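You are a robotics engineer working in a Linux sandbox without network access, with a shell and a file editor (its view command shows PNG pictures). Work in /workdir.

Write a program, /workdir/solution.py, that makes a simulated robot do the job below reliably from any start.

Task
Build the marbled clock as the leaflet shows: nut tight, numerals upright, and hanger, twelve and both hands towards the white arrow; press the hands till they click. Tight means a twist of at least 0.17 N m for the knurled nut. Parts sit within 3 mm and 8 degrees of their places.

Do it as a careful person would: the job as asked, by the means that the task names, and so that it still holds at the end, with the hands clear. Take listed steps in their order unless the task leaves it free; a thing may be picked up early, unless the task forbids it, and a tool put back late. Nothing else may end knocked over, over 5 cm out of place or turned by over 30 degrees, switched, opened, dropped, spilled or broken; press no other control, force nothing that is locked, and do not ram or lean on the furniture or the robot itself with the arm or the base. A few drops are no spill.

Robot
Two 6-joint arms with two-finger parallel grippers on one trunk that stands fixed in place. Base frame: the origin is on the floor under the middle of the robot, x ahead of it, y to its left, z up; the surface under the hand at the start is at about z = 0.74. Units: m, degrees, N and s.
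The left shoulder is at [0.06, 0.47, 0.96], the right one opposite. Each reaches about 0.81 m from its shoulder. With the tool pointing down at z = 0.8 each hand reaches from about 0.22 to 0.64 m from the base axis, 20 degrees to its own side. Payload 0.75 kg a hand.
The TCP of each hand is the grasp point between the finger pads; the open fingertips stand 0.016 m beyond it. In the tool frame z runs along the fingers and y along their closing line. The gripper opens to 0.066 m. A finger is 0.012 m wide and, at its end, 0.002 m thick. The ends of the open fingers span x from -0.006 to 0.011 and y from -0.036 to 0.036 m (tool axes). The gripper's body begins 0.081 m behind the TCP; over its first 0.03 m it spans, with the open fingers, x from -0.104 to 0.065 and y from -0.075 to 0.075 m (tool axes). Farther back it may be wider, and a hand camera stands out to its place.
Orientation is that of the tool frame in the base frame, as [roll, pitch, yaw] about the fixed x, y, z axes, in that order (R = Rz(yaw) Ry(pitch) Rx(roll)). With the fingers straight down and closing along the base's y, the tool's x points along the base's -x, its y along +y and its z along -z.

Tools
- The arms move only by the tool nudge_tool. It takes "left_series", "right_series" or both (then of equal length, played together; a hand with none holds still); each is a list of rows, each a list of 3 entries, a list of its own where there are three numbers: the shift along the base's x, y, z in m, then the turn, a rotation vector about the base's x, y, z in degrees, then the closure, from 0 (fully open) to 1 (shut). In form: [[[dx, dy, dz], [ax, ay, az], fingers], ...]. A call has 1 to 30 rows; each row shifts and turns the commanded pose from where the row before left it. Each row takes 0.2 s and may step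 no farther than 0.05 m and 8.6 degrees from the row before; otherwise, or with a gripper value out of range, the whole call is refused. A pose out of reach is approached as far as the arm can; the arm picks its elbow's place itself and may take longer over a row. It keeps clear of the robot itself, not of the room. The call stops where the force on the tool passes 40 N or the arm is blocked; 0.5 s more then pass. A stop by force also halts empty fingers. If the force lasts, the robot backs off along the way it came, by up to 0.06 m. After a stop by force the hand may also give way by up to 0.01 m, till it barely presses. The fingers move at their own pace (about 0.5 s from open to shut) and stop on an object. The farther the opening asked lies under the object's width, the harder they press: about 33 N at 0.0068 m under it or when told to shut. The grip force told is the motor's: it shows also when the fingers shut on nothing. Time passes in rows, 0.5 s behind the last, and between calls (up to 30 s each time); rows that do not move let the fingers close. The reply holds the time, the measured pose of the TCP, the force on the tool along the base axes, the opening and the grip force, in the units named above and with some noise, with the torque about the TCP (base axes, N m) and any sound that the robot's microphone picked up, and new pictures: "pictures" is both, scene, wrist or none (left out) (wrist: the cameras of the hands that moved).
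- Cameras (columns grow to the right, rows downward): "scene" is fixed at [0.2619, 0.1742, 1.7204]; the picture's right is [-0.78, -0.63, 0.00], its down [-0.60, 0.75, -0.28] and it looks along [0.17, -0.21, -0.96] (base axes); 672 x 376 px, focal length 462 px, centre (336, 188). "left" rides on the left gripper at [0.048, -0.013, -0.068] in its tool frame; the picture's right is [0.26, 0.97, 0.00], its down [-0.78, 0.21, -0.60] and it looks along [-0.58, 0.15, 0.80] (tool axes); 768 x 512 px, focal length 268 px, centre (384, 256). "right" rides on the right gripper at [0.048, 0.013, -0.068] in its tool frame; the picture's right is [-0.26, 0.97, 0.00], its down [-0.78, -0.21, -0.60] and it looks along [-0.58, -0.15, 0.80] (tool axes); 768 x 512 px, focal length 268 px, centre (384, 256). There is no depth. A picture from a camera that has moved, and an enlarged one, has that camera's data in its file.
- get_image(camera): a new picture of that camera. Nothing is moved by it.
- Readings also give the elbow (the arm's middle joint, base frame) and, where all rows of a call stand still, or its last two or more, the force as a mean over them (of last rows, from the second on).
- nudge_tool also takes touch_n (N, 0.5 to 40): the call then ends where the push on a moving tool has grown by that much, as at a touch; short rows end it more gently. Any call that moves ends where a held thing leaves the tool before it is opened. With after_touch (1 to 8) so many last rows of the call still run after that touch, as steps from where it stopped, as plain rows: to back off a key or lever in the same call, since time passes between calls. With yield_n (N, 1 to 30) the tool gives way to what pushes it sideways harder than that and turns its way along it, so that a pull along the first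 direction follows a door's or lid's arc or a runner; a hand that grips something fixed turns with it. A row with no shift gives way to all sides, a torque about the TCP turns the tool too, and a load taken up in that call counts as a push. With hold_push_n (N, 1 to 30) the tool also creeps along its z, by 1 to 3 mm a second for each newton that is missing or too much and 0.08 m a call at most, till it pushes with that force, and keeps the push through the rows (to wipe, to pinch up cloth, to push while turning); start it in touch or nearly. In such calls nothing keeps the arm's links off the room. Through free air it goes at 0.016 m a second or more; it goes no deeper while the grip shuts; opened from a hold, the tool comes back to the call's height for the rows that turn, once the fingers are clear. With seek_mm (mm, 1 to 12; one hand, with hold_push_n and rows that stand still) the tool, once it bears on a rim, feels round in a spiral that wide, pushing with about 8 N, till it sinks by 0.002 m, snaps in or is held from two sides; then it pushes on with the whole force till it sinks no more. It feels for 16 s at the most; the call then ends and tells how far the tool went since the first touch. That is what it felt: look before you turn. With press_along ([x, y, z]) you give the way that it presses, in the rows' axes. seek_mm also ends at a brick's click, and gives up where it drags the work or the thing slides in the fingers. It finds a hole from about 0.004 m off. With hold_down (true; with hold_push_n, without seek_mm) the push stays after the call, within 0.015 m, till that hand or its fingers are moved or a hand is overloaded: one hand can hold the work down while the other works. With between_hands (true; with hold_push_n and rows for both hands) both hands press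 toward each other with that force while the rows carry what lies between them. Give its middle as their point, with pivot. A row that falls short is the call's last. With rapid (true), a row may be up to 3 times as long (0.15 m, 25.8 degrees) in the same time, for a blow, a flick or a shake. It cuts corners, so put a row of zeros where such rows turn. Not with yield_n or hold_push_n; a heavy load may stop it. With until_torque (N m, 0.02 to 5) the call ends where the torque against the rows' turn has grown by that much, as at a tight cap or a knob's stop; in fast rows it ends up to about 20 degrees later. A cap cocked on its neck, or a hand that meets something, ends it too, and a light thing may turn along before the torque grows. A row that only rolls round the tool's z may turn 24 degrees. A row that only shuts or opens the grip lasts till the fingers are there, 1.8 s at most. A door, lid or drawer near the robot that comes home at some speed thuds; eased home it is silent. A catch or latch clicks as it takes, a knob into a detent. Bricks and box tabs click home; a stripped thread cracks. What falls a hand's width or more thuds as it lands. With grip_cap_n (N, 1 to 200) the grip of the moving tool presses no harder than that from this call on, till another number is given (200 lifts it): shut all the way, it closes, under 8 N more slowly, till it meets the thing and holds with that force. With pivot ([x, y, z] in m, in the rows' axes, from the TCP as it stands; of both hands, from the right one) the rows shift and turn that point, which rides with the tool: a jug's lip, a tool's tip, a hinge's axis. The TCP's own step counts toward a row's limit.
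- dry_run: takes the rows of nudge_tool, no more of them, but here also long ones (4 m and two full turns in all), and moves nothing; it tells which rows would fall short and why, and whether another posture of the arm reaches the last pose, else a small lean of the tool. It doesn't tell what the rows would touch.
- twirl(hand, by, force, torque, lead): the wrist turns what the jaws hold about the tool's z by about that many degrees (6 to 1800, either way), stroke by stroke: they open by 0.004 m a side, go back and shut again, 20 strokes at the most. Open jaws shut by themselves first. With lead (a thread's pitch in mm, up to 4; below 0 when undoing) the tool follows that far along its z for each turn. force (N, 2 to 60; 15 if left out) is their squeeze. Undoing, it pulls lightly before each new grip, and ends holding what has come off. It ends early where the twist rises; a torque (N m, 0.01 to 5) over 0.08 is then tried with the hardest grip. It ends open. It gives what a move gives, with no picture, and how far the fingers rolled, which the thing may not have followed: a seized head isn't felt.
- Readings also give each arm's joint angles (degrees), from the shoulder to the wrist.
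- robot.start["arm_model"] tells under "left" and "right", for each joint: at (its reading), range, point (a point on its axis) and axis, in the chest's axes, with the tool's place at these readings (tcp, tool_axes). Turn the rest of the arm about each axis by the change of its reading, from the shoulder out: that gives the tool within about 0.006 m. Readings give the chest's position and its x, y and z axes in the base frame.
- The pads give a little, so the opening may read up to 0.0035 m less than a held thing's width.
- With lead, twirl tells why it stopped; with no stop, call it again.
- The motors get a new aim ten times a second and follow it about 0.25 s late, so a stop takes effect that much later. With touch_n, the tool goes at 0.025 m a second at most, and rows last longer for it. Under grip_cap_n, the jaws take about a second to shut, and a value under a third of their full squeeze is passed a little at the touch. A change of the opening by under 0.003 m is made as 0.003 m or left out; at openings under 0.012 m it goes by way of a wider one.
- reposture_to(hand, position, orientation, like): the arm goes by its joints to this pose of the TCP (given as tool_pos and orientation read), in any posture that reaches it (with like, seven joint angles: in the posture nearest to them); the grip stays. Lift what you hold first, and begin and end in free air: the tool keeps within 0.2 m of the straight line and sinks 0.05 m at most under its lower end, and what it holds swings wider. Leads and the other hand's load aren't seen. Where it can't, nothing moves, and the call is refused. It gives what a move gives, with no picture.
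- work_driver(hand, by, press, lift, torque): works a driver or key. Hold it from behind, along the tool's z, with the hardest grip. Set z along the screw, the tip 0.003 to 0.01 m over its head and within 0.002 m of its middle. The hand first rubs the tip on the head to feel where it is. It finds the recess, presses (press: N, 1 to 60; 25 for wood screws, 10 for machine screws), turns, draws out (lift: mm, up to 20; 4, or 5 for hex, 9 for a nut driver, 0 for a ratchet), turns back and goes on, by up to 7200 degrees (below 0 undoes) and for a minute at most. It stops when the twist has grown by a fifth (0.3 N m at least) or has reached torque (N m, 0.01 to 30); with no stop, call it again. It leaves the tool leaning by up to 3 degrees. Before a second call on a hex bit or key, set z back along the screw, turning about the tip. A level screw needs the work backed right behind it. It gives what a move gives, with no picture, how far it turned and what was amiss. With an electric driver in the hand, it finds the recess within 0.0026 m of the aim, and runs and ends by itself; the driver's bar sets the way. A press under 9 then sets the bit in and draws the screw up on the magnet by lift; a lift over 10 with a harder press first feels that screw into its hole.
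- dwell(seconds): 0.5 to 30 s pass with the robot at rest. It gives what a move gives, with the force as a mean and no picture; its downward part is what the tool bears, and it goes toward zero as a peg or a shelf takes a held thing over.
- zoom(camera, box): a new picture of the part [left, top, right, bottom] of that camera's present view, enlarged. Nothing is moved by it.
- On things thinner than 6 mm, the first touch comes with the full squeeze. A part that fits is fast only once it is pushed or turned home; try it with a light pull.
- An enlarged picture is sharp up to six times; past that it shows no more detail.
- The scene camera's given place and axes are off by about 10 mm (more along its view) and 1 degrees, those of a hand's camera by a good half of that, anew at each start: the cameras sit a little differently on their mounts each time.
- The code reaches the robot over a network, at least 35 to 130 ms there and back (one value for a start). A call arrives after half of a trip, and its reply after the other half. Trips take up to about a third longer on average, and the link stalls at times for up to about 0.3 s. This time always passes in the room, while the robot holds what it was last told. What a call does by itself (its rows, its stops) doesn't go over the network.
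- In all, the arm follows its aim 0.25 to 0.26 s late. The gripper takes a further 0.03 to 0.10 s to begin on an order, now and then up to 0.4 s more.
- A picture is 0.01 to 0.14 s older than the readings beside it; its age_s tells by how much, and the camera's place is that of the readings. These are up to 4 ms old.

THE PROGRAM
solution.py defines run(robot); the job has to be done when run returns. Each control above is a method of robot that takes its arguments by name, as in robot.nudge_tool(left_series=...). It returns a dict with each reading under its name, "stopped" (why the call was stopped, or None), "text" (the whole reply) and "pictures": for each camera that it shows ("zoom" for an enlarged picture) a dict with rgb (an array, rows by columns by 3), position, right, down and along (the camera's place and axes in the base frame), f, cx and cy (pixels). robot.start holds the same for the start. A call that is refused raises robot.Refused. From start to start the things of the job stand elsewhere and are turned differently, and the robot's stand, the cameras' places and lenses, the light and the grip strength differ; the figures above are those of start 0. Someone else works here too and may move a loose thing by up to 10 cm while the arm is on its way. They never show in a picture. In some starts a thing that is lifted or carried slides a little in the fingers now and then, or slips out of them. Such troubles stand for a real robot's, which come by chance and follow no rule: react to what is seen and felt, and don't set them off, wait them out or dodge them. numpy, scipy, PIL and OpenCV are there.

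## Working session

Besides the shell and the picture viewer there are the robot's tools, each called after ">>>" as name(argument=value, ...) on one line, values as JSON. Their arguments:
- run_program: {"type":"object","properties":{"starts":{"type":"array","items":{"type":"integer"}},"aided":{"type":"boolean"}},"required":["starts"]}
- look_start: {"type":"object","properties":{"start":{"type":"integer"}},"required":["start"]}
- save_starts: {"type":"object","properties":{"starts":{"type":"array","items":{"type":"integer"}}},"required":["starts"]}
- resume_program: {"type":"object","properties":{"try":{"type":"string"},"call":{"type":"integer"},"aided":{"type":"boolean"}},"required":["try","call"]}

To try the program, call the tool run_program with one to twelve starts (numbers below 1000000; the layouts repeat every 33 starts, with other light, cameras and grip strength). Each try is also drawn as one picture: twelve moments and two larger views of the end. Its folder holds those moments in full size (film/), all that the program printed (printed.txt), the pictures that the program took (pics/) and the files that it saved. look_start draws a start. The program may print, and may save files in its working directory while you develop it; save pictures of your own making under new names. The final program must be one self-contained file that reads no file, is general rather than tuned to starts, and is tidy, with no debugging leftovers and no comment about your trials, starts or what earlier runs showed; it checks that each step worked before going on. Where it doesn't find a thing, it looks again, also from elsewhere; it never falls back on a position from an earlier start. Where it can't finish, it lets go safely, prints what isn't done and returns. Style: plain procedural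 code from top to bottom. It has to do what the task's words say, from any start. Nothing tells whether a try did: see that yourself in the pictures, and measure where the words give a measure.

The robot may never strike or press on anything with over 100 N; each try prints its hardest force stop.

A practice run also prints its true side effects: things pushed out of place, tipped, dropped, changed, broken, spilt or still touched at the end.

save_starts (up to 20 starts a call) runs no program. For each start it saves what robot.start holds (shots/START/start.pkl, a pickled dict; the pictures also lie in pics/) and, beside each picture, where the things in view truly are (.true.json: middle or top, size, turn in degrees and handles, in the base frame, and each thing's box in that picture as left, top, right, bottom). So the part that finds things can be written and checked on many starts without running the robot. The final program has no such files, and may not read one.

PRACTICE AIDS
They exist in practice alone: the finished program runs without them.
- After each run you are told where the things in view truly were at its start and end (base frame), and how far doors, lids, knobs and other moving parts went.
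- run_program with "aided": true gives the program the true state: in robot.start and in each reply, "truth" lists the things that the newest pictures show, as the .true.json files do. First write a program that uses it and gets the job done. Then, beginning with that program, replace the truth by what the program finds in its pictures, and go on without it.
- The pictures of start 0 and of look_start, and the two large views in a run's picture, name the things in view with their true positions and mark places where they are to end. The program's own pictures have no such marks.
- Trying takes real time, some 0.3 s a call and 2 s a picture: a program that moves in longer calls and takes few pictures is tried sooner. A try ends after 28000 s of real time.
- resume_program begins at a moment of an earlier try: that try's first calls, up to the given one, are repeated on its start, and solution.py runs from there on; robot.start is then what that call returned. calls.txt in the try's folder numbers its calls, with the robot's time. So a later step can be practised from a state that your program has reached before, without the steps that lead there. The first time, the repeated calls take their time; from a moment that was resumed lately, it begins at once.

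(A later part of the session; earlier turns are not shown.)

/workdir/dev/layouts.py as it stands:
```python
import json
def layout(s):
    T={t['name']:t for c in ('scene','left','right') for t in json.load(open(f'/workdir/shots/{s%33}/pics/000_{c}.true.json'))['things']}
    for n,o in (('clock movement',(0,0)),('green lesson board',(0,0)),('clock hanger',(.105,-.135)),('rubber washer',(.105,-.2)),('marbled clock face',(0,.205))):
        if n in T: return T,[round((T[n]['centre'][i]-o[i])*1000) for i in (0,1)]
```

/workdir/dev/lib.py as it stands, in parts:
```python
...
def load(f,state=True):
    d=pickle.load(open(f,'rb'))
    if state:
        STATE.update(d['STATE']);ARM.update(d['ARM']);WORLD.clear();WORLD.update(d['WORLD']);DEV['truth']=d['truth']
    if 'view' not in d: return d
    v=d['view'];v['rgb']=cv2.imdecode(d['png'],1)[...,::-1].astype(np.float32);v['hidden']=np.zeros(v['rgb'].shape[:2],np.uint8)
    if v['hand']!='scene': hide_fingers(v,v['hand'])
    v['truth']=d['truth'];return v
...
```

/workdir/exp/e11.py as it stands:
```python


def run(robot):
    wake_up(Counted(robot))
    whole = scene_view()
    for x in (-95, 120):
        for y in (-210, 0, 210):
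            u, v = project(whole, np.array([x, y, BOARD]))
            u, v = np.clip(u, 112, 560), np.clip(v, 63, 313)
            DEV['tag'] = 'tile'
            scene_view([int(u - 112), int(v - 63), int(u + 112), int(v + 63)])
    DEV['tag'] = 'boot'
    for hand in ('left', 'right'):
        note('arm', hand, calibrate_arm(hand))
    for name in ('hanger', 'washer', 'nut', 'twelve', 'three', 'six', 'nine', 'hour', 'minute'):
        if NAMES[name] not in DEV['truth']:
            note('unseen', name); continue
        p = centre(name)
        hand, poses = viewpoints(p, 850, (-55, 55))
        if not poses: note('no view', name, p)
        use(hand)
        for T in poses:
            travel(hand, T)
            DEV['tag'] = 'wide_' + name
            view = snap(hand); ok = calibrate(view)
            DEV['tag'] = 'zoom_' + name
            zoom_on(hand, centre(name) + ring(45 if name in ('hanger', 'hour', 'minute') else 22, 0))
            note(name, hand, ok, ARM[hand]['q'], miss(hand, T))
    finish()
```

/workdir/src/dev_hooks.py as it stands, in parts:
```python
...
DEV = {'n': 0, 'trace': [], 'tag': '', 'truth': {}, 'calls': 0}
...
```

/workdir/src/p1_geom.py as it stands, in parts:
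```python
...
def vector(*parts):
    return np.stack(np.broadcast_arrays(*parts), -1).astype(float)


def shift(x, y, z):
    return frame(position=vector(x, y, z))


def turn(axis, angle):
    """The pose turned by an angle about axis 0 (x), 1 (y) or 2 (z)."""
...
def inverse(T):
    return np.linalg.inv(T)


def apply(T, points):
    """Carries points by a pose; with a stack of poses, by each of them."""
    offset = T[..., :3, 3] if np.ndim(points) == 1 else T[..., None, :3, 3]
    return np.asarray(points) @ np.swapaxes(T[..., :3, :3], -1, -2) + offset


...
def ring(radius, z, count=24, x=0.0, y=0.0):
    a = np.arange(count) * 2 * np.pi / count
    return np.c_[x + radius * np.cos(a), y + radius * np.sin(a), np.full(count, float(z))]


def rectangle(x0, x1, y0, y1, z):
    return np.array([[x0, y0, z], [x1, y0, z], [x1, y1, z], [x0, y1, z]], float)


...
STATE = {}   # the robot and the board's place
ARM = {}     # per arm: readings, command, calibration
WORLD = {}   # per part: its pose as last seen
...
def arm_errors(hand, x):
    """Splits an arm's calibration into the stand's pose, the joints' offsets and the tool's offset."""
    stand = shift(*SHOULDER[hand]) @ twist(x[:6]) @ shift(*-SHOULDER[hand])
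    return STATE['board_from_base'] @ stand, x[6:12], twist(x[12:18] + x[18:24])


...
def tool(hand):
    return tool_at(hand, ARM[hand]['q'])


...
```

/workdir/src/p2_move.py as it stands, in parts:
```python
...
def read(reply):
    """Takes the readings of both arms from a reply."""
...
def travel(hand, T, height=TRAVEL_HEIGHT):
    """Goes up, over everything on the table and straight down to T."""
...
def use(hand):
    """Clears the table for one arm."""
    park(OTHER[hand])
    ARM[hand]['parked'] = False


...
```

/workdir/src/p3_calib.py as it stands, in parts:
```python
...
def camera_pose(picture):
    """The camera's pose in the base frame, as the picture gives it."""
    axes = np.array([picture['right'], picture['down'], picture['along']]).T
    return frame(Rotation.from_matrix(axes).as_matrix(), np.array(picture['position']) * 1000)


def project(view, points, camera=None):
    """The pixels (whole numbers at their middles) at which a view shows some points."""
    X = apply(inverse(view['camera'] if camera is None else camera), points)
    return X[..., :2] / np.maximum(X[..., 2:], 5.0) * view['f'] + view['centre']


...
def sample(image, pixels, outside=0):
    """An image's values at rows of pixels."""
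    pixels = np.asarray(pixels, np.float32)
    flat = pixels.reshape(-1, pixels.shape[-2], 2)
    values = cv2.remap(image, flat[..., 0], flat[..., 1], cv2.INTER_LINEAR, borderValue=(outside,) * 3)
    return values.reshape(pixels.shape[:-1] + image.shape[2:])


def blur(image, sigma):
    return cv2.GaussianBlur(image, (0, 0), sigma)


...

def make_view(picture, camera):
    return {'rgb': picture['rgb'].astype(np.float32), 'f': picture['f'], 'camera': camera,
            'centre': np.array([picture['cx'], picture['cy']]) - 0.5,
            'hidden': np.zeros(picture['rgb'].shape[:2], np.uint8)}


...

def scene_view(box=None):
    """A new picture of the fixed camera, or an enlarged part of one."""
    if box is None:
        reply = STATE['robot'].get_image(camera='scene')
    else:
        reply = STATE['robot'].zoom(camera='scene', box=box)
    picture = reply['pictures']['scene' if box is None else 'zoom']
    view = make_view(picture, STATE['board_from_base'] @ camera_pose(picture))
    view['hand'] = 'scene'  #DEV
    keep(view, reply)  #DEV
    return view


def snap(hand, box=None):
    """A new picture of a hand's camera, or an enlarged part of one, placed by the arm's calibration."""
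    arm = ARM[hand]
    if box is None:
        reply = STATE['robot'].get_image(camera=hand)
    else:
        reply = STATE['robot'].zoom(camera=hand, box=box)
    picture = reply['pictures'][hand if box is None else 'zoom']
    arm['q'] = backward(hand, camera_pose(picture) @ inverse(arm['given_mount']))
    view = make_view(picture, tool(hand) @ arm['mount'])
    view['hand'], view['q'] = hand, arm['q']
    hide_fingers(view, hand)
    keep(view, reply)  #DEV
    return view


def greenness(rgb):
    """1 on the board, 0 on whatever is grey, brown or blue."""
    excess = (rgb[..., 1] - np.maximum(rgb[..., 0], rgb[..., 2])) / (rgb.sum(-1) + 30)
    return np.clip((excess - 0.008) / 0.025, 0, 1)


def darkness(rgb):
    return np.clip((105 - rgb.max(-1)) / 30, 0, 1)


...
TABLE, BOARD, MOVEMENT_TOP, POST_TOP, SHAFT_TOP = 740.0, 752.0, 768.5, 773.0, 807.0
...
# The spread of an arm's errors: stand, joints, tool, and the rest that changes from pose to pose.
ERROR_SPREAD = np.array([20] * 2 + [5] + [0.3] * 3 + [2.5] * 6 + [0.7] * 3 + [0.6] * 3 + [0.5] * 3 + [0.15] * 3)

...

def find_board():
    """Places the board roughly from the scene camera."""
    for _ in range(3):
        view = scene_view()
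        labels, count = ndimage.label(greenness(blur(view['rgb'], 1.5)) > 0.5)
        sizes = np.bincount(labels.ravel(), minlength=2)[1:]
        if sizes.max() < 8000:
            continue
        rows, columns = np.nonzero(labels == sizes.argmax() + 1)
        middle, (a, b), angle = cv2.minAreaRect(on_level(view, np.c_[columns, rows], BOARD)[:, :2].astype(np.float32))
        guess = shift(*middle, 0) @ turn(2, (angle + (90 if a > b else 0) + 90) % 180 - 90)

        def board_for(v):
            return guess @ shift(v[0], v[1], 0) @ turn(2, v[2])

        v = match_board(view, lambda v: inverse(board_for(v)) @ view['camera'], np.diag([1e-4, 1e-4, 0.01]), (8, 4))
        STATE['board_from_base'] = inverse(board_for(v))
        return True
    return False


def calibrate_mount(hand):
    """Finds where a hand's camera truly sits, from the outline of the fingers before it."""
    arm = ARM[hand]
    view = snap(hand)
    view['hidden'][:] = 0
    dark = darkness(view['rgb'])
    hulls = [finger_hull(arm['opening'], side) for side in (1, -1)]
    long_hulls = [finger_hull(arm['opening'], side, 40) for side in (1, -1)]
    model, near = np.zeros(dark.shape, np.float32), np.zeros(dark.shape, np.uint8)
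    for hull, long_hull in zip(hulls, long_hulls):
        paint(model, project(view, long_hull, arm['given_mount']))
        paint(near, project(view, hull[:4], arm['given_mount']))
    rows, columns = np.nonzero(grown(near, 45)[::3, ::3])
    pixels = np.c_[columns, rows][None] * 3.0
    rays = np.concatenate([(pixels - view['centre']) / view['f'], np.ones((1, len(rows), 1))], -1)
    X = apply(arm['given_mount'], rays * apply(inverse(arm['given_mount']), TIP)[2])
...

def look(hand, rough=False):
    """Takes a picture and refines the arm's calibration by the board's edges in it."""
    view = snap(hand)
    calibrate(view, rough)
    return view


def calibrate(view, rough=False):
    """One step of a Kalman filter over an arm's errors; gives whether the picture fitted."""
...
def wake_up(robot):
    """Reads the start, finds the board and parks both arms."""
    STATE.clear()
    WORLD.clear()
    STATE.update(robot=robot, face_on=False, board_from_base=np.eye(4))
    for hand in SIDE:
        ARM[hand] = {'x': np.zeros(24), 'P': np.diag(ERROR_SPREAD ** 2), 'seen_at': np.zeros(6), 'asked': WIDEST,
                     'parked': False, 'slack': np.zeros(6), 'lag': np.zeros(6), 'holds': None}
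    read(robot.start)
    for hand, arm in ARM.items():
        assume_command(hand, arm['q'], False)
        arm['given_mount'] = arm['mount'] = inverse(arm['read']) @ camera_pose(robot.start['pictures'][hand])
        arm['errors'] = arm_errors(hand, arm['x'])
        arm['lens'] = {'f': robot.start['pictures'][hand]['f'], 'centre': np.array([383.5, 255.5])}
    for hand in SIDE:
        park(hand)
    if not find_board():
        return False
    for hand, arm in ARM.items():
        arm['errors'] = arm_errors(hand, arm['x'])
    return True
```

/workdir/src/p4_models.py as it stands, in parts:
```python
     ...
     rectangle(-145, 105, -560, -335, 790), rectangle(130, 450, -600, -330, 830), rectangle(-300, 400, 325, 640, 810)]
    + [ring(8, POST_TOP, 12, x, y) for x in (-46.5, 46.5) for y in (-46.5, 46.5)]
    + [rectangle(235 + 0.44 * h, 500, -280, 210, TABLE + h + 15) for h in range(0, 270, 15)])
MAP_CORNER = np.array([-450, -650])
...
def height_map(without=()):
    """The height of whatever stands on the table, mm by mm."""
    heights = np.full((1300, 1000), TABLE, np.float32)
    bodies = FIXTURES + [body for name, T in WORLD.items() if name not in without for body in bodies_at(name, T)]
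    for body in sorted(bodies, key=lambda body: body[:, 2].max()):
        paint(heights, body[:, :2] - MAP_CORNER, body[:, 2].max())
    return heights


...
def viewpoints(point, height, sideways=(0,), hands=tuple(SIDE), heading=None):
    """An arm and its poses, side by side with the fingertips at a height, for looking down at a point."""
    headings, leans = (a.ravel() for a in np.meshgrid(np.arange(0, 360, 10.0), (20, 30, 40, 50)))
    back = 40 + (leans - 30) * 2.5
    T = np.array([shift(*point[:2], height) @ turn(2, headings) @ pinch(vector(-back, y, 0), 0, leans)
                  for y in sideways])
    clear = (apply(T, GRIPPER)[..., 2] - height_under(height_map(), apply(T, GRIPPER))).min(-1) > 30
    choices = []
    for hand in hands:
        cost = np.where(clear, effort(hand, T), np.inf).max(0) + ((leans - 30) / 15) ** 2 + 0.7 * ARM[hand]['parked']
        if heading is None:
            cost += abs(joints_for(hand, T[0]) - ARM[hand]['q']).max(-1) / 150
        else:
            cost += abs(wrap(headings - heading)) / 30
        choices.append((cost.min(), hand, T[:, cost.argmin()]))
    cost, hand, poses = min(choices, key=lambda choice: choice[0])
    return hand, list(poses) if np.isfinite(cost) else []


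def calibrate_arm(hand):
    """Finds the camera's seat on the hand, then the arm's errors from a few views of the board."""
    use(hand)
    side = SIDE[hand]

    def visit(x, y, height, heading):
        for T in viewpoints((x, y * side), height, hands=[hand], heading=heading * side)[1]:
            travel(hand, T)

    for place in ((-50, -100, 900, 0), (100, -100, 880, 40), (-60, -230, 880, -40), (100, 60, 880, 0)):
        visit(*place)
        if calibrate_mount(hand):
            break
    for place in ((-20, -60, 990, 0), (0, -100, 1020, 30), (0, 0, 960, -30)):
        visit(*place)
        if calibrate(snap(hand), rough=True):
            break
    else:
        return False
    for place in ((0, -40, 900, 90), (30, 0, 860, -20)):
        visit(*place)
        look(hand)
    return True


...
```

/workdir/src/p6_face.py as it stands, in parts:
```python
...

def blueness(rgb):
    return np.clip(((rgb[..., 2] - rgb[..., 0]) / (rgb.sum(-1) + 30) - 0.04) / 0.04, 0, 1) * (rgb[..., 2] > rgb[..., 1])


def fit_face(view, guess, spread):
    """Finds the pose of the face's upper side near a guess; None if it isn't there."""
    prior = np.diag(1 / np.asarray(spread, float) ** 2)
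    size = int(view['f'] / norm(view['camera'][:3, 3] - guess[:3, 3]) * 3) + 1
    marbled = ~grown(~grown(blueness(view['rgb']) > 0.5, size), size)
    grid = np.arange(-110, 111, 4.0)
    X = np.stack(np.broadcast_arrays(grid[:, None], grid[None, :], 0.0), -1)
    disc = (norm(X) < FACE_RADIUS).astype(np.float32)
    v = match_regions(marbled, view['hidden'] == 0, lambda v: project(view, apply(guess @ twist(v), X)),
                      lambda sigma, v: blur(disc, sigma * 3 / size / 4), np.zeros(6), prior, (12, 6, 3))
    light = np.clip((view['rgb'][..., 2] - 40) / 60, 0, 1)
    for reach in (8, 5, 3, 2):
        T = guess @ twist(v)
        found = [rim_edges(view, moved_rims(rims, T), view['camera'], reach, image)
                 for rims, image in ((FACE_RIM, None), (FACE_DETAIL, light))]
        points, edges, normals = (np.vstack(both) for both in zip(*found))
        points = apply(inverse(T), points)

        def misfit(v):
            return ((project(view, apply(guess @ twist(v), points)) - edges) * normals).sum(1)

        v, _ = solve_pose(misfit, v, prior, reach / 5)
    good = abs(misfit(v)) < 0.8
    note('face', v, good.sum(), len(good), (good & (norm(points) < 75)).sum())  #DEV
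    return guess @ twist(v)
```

View /workdir/pics/a.png

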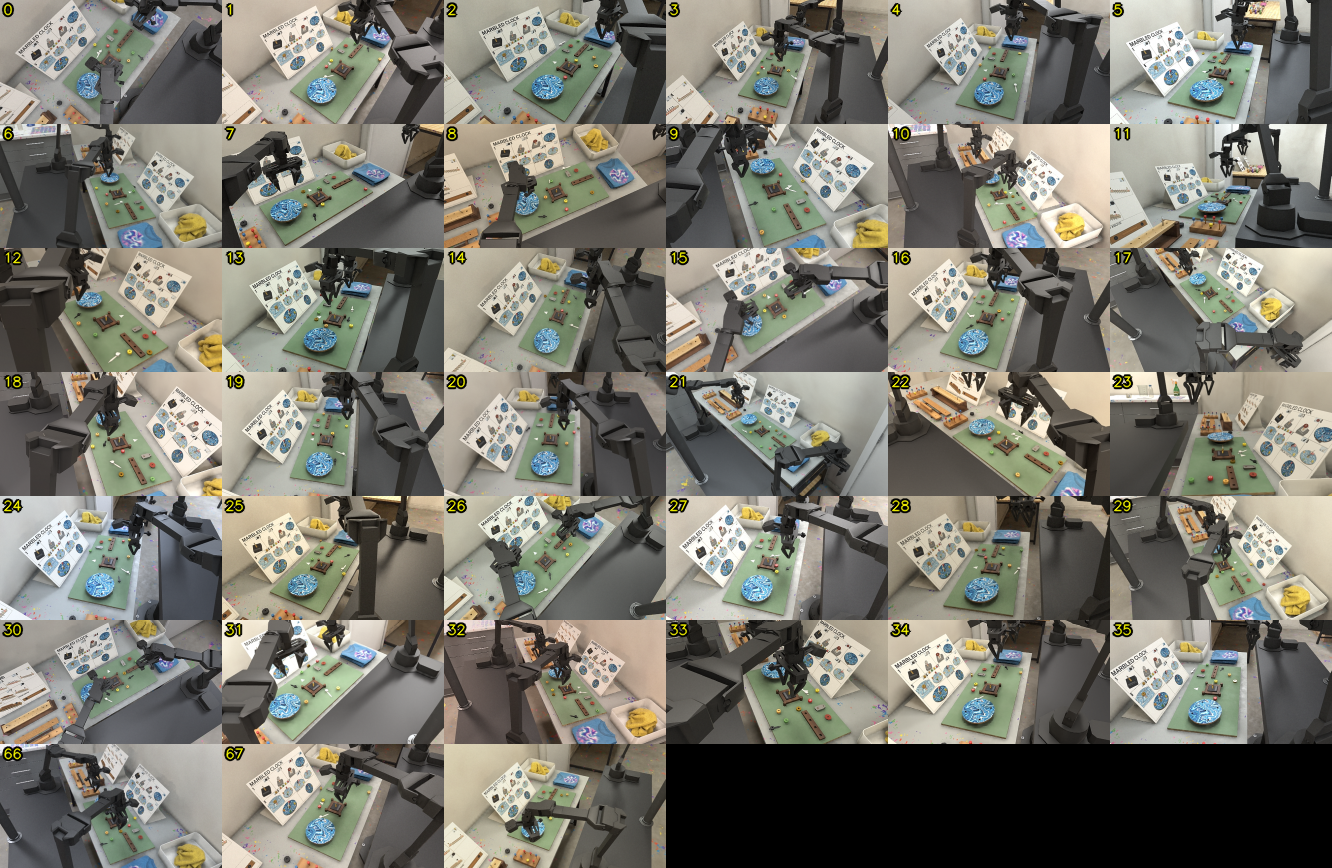

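```bash
cd /workdir && python3 - <<'EOF'
s=open('/workdir/src/p3_calib.py').read()
a=s.index('def find_board(');b=s.index('def calibrate_mount(')
s=s[:a]+'''def find_board(pictures):
    """Places the green board roughly, from what all cameras show of the table."""
    xs, ys = np.arange(0, 900, 10.0), np.arange(-700, 800, 10.0)
    X = vector(xs[None, :], ys[:, None], BOARD)
    votes = np.zeros(X.shape[:2], np.float32)
    for camera, picture in pictures.items():
        view = make_view(picture, camera_pose(picture))
        rgb = blur(view['rgb'], 1.5)
        vote = (2 * greenness(rgb) - 1) * (1 - darkness(rgb)) * (1 - blueness(rgb))
        votes += sample(vote, project(view, X)) * (1.0 if camera == 'scene' else 0.3)
    choices = []
    for angle in np.arange(-20, 21, 1.0):
        x, y, _ = np.moveaxis(apply(turn(2, -angle), X[35:116, 15:76] - X[75, 45]), -1, 0)
        beyond = np.maximum(abs(x) - 160, abs(y) - 300)
        pattern = np.clip(-beyond / 10, -1, 1) * (beyond < 50)
        scores = cv2.filter2D(votes, -1, pattern.astype(np.float32), borderType=cv2.BORDER_CONSTANT)
        choices.append((scores.max(), angle, X.reshape(-1, 3)[scores.argmax()]))
    score, angle, middle = max(choices, key=lambda choice: choice[0])
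    note('board', score, angle, middle)  #DEV
    STATE['board_from_base'] = inverse(shift(*middle[:2], 0) @ turn(2, angle))
    return score > 900


'''+s[b:]
a=s.index('def scene_view(');b=s.index('def snap(')
s=s[:a]+s[b:]
s=s.replace('''    if not find_board():
        return False
''','''    found = find_board(robot.start['pictures']) or find_board(
        {camera: robot.get_image(camera=camera)['pictures'][camera] for camera in ('scene', 'left', 'right')})
''').replace('''        arm['errors'] = arm_errors(hand, arm['x'])
    return True''','''        arm['errors'] = arm_errors(hand, arm['x'])
    return found''')
f=open('/workdir/src/p6_face.py').read()
a=f.index('def blueness(');b=f.index('def fit_face(')
s=s.replace('def darkness(',f[a:b]+'def darkness(')
open('/workdir/src/p6_face.py','w').write(f[:a]+f[b:])
open('/workdir/src/p3_calib.py','w').write(s)
EOF
cat > /tmp/t.py <<'EOF'
exec(open('/workdir/dev/lib.py').read());exec(open('/workdir/dev/layouts.py').read())
R=[]
def note(*a): R.append(a)
for s in list(range(36))+[66,67]:
    st=pickle.load(open(f'shots/{s}/start.pkl','rb'))
    find_board(st['pictures']);_,sc,a,m=R[-1];print(s,int(sc),int(a),(m[:2]-layout(s)[1]).astype(int),end=' | ')
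EOF
python3 /tmp/t.py
```

```text
0 2132 -1 [ 0 10] | 1 2205 -1 [-30  10] | 2 2385 1 [0 0] | 3 2378 -1 [10 20] | 4 2562 -1 [-10   0] | 5 2471 1 [ 10 -10] | 6 1831 -1 [20 20] | 7 2136 -1 [-10 -10] | 8 1731 1 [10 10] | 9 2411 1 [ 0 10] | 10 1608 1 [-30  20] | 11 2275 1 [ 0 10] | 12 2188 1 [10  0] | 13 1820 1 [-10  40] | 14 2403 1 [10 20] | 15 2010 -1 [0 0] | 16 2307 -1 [-10  20] | 17 2187 1 [10 20] | 18 2168 -1 [10  0] | 19 2621 -1 [0 0] | 20 2358 1 [-10 -10] | 21 2272 1 [10 10] | 22 2101 -1 [ 0 30] | 23 1931 -1 [ 0 20] | 24 2485 -1 [-10 -20] | 25 2334 1 [ 10 -10] | 26 2036 -1 [  0 -20] | 27 2135 1 [10 10] | 28 2266 1 [-10  10] | 29 1819 -1 [ 10 -10] | 30 2209 1 [-10 -10] | 31 2163 2 [ 10 -10] | 32 980 -1 [20 20] | 33 1965 1 [10 10] | 34 2436 -1 [0 0] | 35 2121 1 [30  0] | 66 1777 1 [-40 -20] | 67 2137 1 [0 0] | 
```

```bash
cd /workdir && cat > /tmp/t.py <<'EOF'
exec(open('/workdir/dev/lib.py').read());exec(open('/workdir/dev/layouts.py').read())
rows=[]
for s in list(range(36))+[66,67]:
    st=pickle.load(open(f'shots/{s}/start.pkl','rb'));c=layout(s)[1]
    for cam,p in st['pictures'].items():
        v=make_view(p,camera_pose(p));rgb=blur(v['rgb'],1.5)
        X=vector(np.arange(-110,110,5.)[None]+c[0],np.arange(-250,100,5.)[:,None]+c[1],BOARD)
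        b=sample(rgb,project(v,X)).reshape(-1,3);b=b[(b.max(1)>80)&(b[:,1]>b[:,2]*1.03)&(b[:,1]>b[:,0]*.95)]
        X=vector(np.arange(-100,400,5.)[None]+c[0],np.arange(-600,600,5.)[:,None]+c[1],TABLE)
        X=X[(abs(X[...,0]-c[0])>200)|(abs(X[...,1]-c[1])>340)][None]
        t=sample(rgb,project(v,X)).reshape(-1,3);t=t[(t.min(1)>110)&(t.max(1)<250)]
        if len(b)<200 or len(t)<200: continue
        a=rgb.reshape(-1,3);a=a[(a.min(1)>100)&(a.max(1)<250)]
        ch=lambda x:np.median(np.log(x[:,[0,2]]/x[:,[1]]),0)
        rows.append(np.r_[s,cam=='scene',np.median(b[:,1]),ch(b),ch(t),ch(b)-ch(t)])
R=np.array(rows)
for k in (1,0):
    r=R[R[:,1]==k][:,2:];print(len(r));print(np.percentile(r,[0,5,50,95,100],axis=0))
print(R[R[:,0]==32])
EOF
python3 /tmp/t.py
```

```text
38
[[128.8   -0.21  -0.32  -0.05  -0.14  -0.19  -0.19]
 [133.91  -0.2   -0.3   -0.04  -0.11  -0.19  -0.19]
 [150.35  -0.15  -0.24   0.01  -0.06  -0.17  -0.18]
 [176.99  -0.1   -0.18   0.06  -0.01  -0.15  -0.16]
 [199.    -0.06  -0.11   0.1    0.03  -0.14  -0.14]]
72
[[122.54  -0.22  -0.32  -0.05  -0.14  -0.2   -0.23]
 [130.27  -0.19  -0.31  -0.02  -0.12  -0.18  -0.19]
 [157.17  -0.15  -0.23   0.02  -0.06  -0.16  -0.18]
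 [185.97  -0.08  -0.19   0.08  -0.01  -0.15  -0.16]
 [203.8   -0.02  -0.15   0.11   0.01  -0.13  -0.15]]
[[ 32.     1.   144.55  -0.06  -0.25   0.1   -0.08  -0.16  -0.18]
 [ 32.     0.   193.27  -0.17  -0.18  -0.02  -0.01  -0.15  -0.17]
 [ 32.     0.   168.19  -0.12  -0.23   0.04  -0.06  -0.16  -0.17]]
```

```bash
cd /workdir && python3 - <<'EOF'
s=open('/workdir/src/p3_calib.py').read()
a=s.index('def greenness(');b=s.index('def blueness(')
s=s[:a]+'''def ramp(x, zero, one):
    return np.clip((x - zero) / (one - zero), 0, 1)


def chroma(rgb):
    """The logarithms of red and of blue over green; shade doesn't change them."""
    logs = np.log(rgb + 8)
    return logs[..., 0] - logs[..., 1], logs[..., 2] - logs[..., 1]


def greenness(rgb):
    """1 on the board, 0 on whatever is grey, brown or blue."""
    red, blue = chroma(rgb)
    return ramp(red + blue, -0.14, -0.26) * ramp(red, 0.05, 0.0) * ramp(blue, -0.02, -0.07)


'''+s[b:]
s=s.replace('''def make_view(picture, camera):
    return {'rgb': picture['rgb'].astype(np.float32), 'f': picture['f'], 'camera': camera,''','''def make_view(picture, camera, gains=1.0):
    return {'rgb': np.minimum(picture['rgb'] * gains, 255).astype(np.float32), 'f': picture['f'], 'camera': camera,''')
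s=s.replace("view = make_view(picture, tool(hand) @ arm['mount'])","view = make_view(picture, tool(hand) @ arm['mount'], arm['gains'])")
s=s.replace("'holds': None}","'holds': None, 'gains': 1.0}")
s=s.replace("ERROR_SPREAD = np.array([20] * 2","ERROR_SPREAD = np.array([25] * 2")
s=s.replace('''def look(hand, rough=False):
    """Takes a picture and refines the arm's calibration by the board's edges in it."""
    view = snap(hand)
    calibrate(view, rough)
    return view
''','''def balance_colours(view):
    """Sets a camera's gains so that the board has its own green and the table is grey."""
    pixels = project(view, vector(np.arange(-150, 151, 6)[None], np.arange(-290, 100, 6)[:, None], BOARD))
    colours = sample(blur(view['rgb'], 1), pixels)
    red, blue = (np.median(c) for c in chroma(colours[greenness(colours) > 0.5]))
    gains = ARM[view['hand']]['gains'] * np.exp([-0.155 - red, 0, -0.17 - blue])
    ARM[view['hand']]['gains'] = gains / gains.min()


def look(hand):
    """Takes a picture and refines the arm's calibration by the board's edges in it."""
    view = snap(hand)
    calibrate(view)
    return view
''')
open('/workdir/src/p3_calib.py','w').write(s)
s=open('/workdir/src/p4_models.py').read()
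s=s.replace('''        if calibrate(snap(hand), rough=True):
            break
''','''        view = snap(hand)
        if calibrate(view, rough=True):
            balance_colours(view)
            break
''')
s=s.replace('''    + [ring(8, POST_TOP, 12, x, y) for x in (-46.5, 46.5) for y in (-46.5, 46.5)]
    + [rectangle(235 + 0.44 * h, 500, -280, 210, TABLE + h + 15) for h in range(0, 270, 15)])''','''    + [ring(8, POST_TOP, 12, x, y) for x in (-46.5, 46.5) for y in (-46.5, 46.5)])''')
s=s.replace('''    for body in sorted(bodies''','''    leaflet = max([190] + [T[0, 3] + 25 for T in WORLD.values()])
    bodies += [rectangle(leaflet + 0.36 * h, 500, -280, 280, TABLE + h + 15) for h in range(0, 270, 15)]
    for body in sorted(bodies''')
open('/workdir/src/p4_models.py','w').write(s)
s=open('/workdir/exp/e11.py').read()
a=s.index("    whole = ");b=s.index("    DEV['tag'] = 'boot'")
s=s[:a]+s[b:]
s=s.replace('''    for name in ('hanger',''','''    DEV['tag'] = 'survey'
    for p in ((-130, -150), (60, -150), (60, 100), (-130, 100)):
        hand, poses = viewpoints(p, 930, heading=0)
        use(hand); travel(hand, poses[0]); look(hand)
    for name in ('hanger',''')
s=s.replace("viewpoints(p, 850, (-55, 55))","viewpoints(p, 850, (-50, 50))")
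open('/workdir/exp/e11.py','w').write(s)
EOF
sed -i 's/back = 40 + (leans - 30) \* 2.5/back = 50 + (leans - 30) * 2.5/' src/p4_models.py
./build.sh "exp/common.py exp/e11.py"; python3 - <<'EOF'
exec(open('/workdir/dev/lib.py').read());exec(open('/workdir/dev/layouts.py').read())
R=[]
def note(*a): R.append(a)
for s in list(range(36))+[66,67]:
    st=pickle.load(open(f'shots/{s}/start.pkl','rb'))
    find_board(st['pictures']);_,sc,a,m=R[-1];print(s,int(sc),int(a),(m[:2]-layout(s)[1]).astype(int),end=' | ')
EOF
```

```text
0 2126 -2 [ 0 10] | 1 2280 -1 [-30  10] | 2 2547 1 [0 0] | 3 2424 -1 [10 30] | 4 2570 -1 [-10  10] | 5 2471 1 [ 10 -10] | 6 2181 -1 [20 10] | 7 2186 -1 [-10 -10] | 8 1839 -1 [10 10] | 9 2465 1 [0 0] | 10 1750 1 [-30  10] | 11 2321 1 [ 0 10] | 12 2441 2 [ 10 -10] | 13 2070 1 [-20  40] | 14 2671 1 [10 20] | 15 2077 -1 [0 0] | 16 2382 -1 [-10  20] | 17 2269 1 [10 10] | 18 2227 -1 [10  0] | 19 2706 -1 [0 0] | 20 2404 1 [-10 -10] | 21 2320 1 [10 10] | 22 2324 -1 [ 0 20] | 23 2278 -1 [ 0 10] | 24 2472 -1 [-10 -20] | 25 2441 1 [ 10 -10] | 26 2139 -1 [  0 -20] | 27 2388 1 [10 10] | 28 2389 1 [-10  10] | 29 1912 -1 [ 10 -10] | 30 2228 1 [-10 -10] | 31 2366 2 [ 10 -10] | 32 2152 -1 [20 20] | 33 1991 1 [10 10] | 34 2505 -1 [0 0] | 35 2199 2 [30  0] | 66 1778 1 [-40 -20] | 67 2237 1 [0 0] | 
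```

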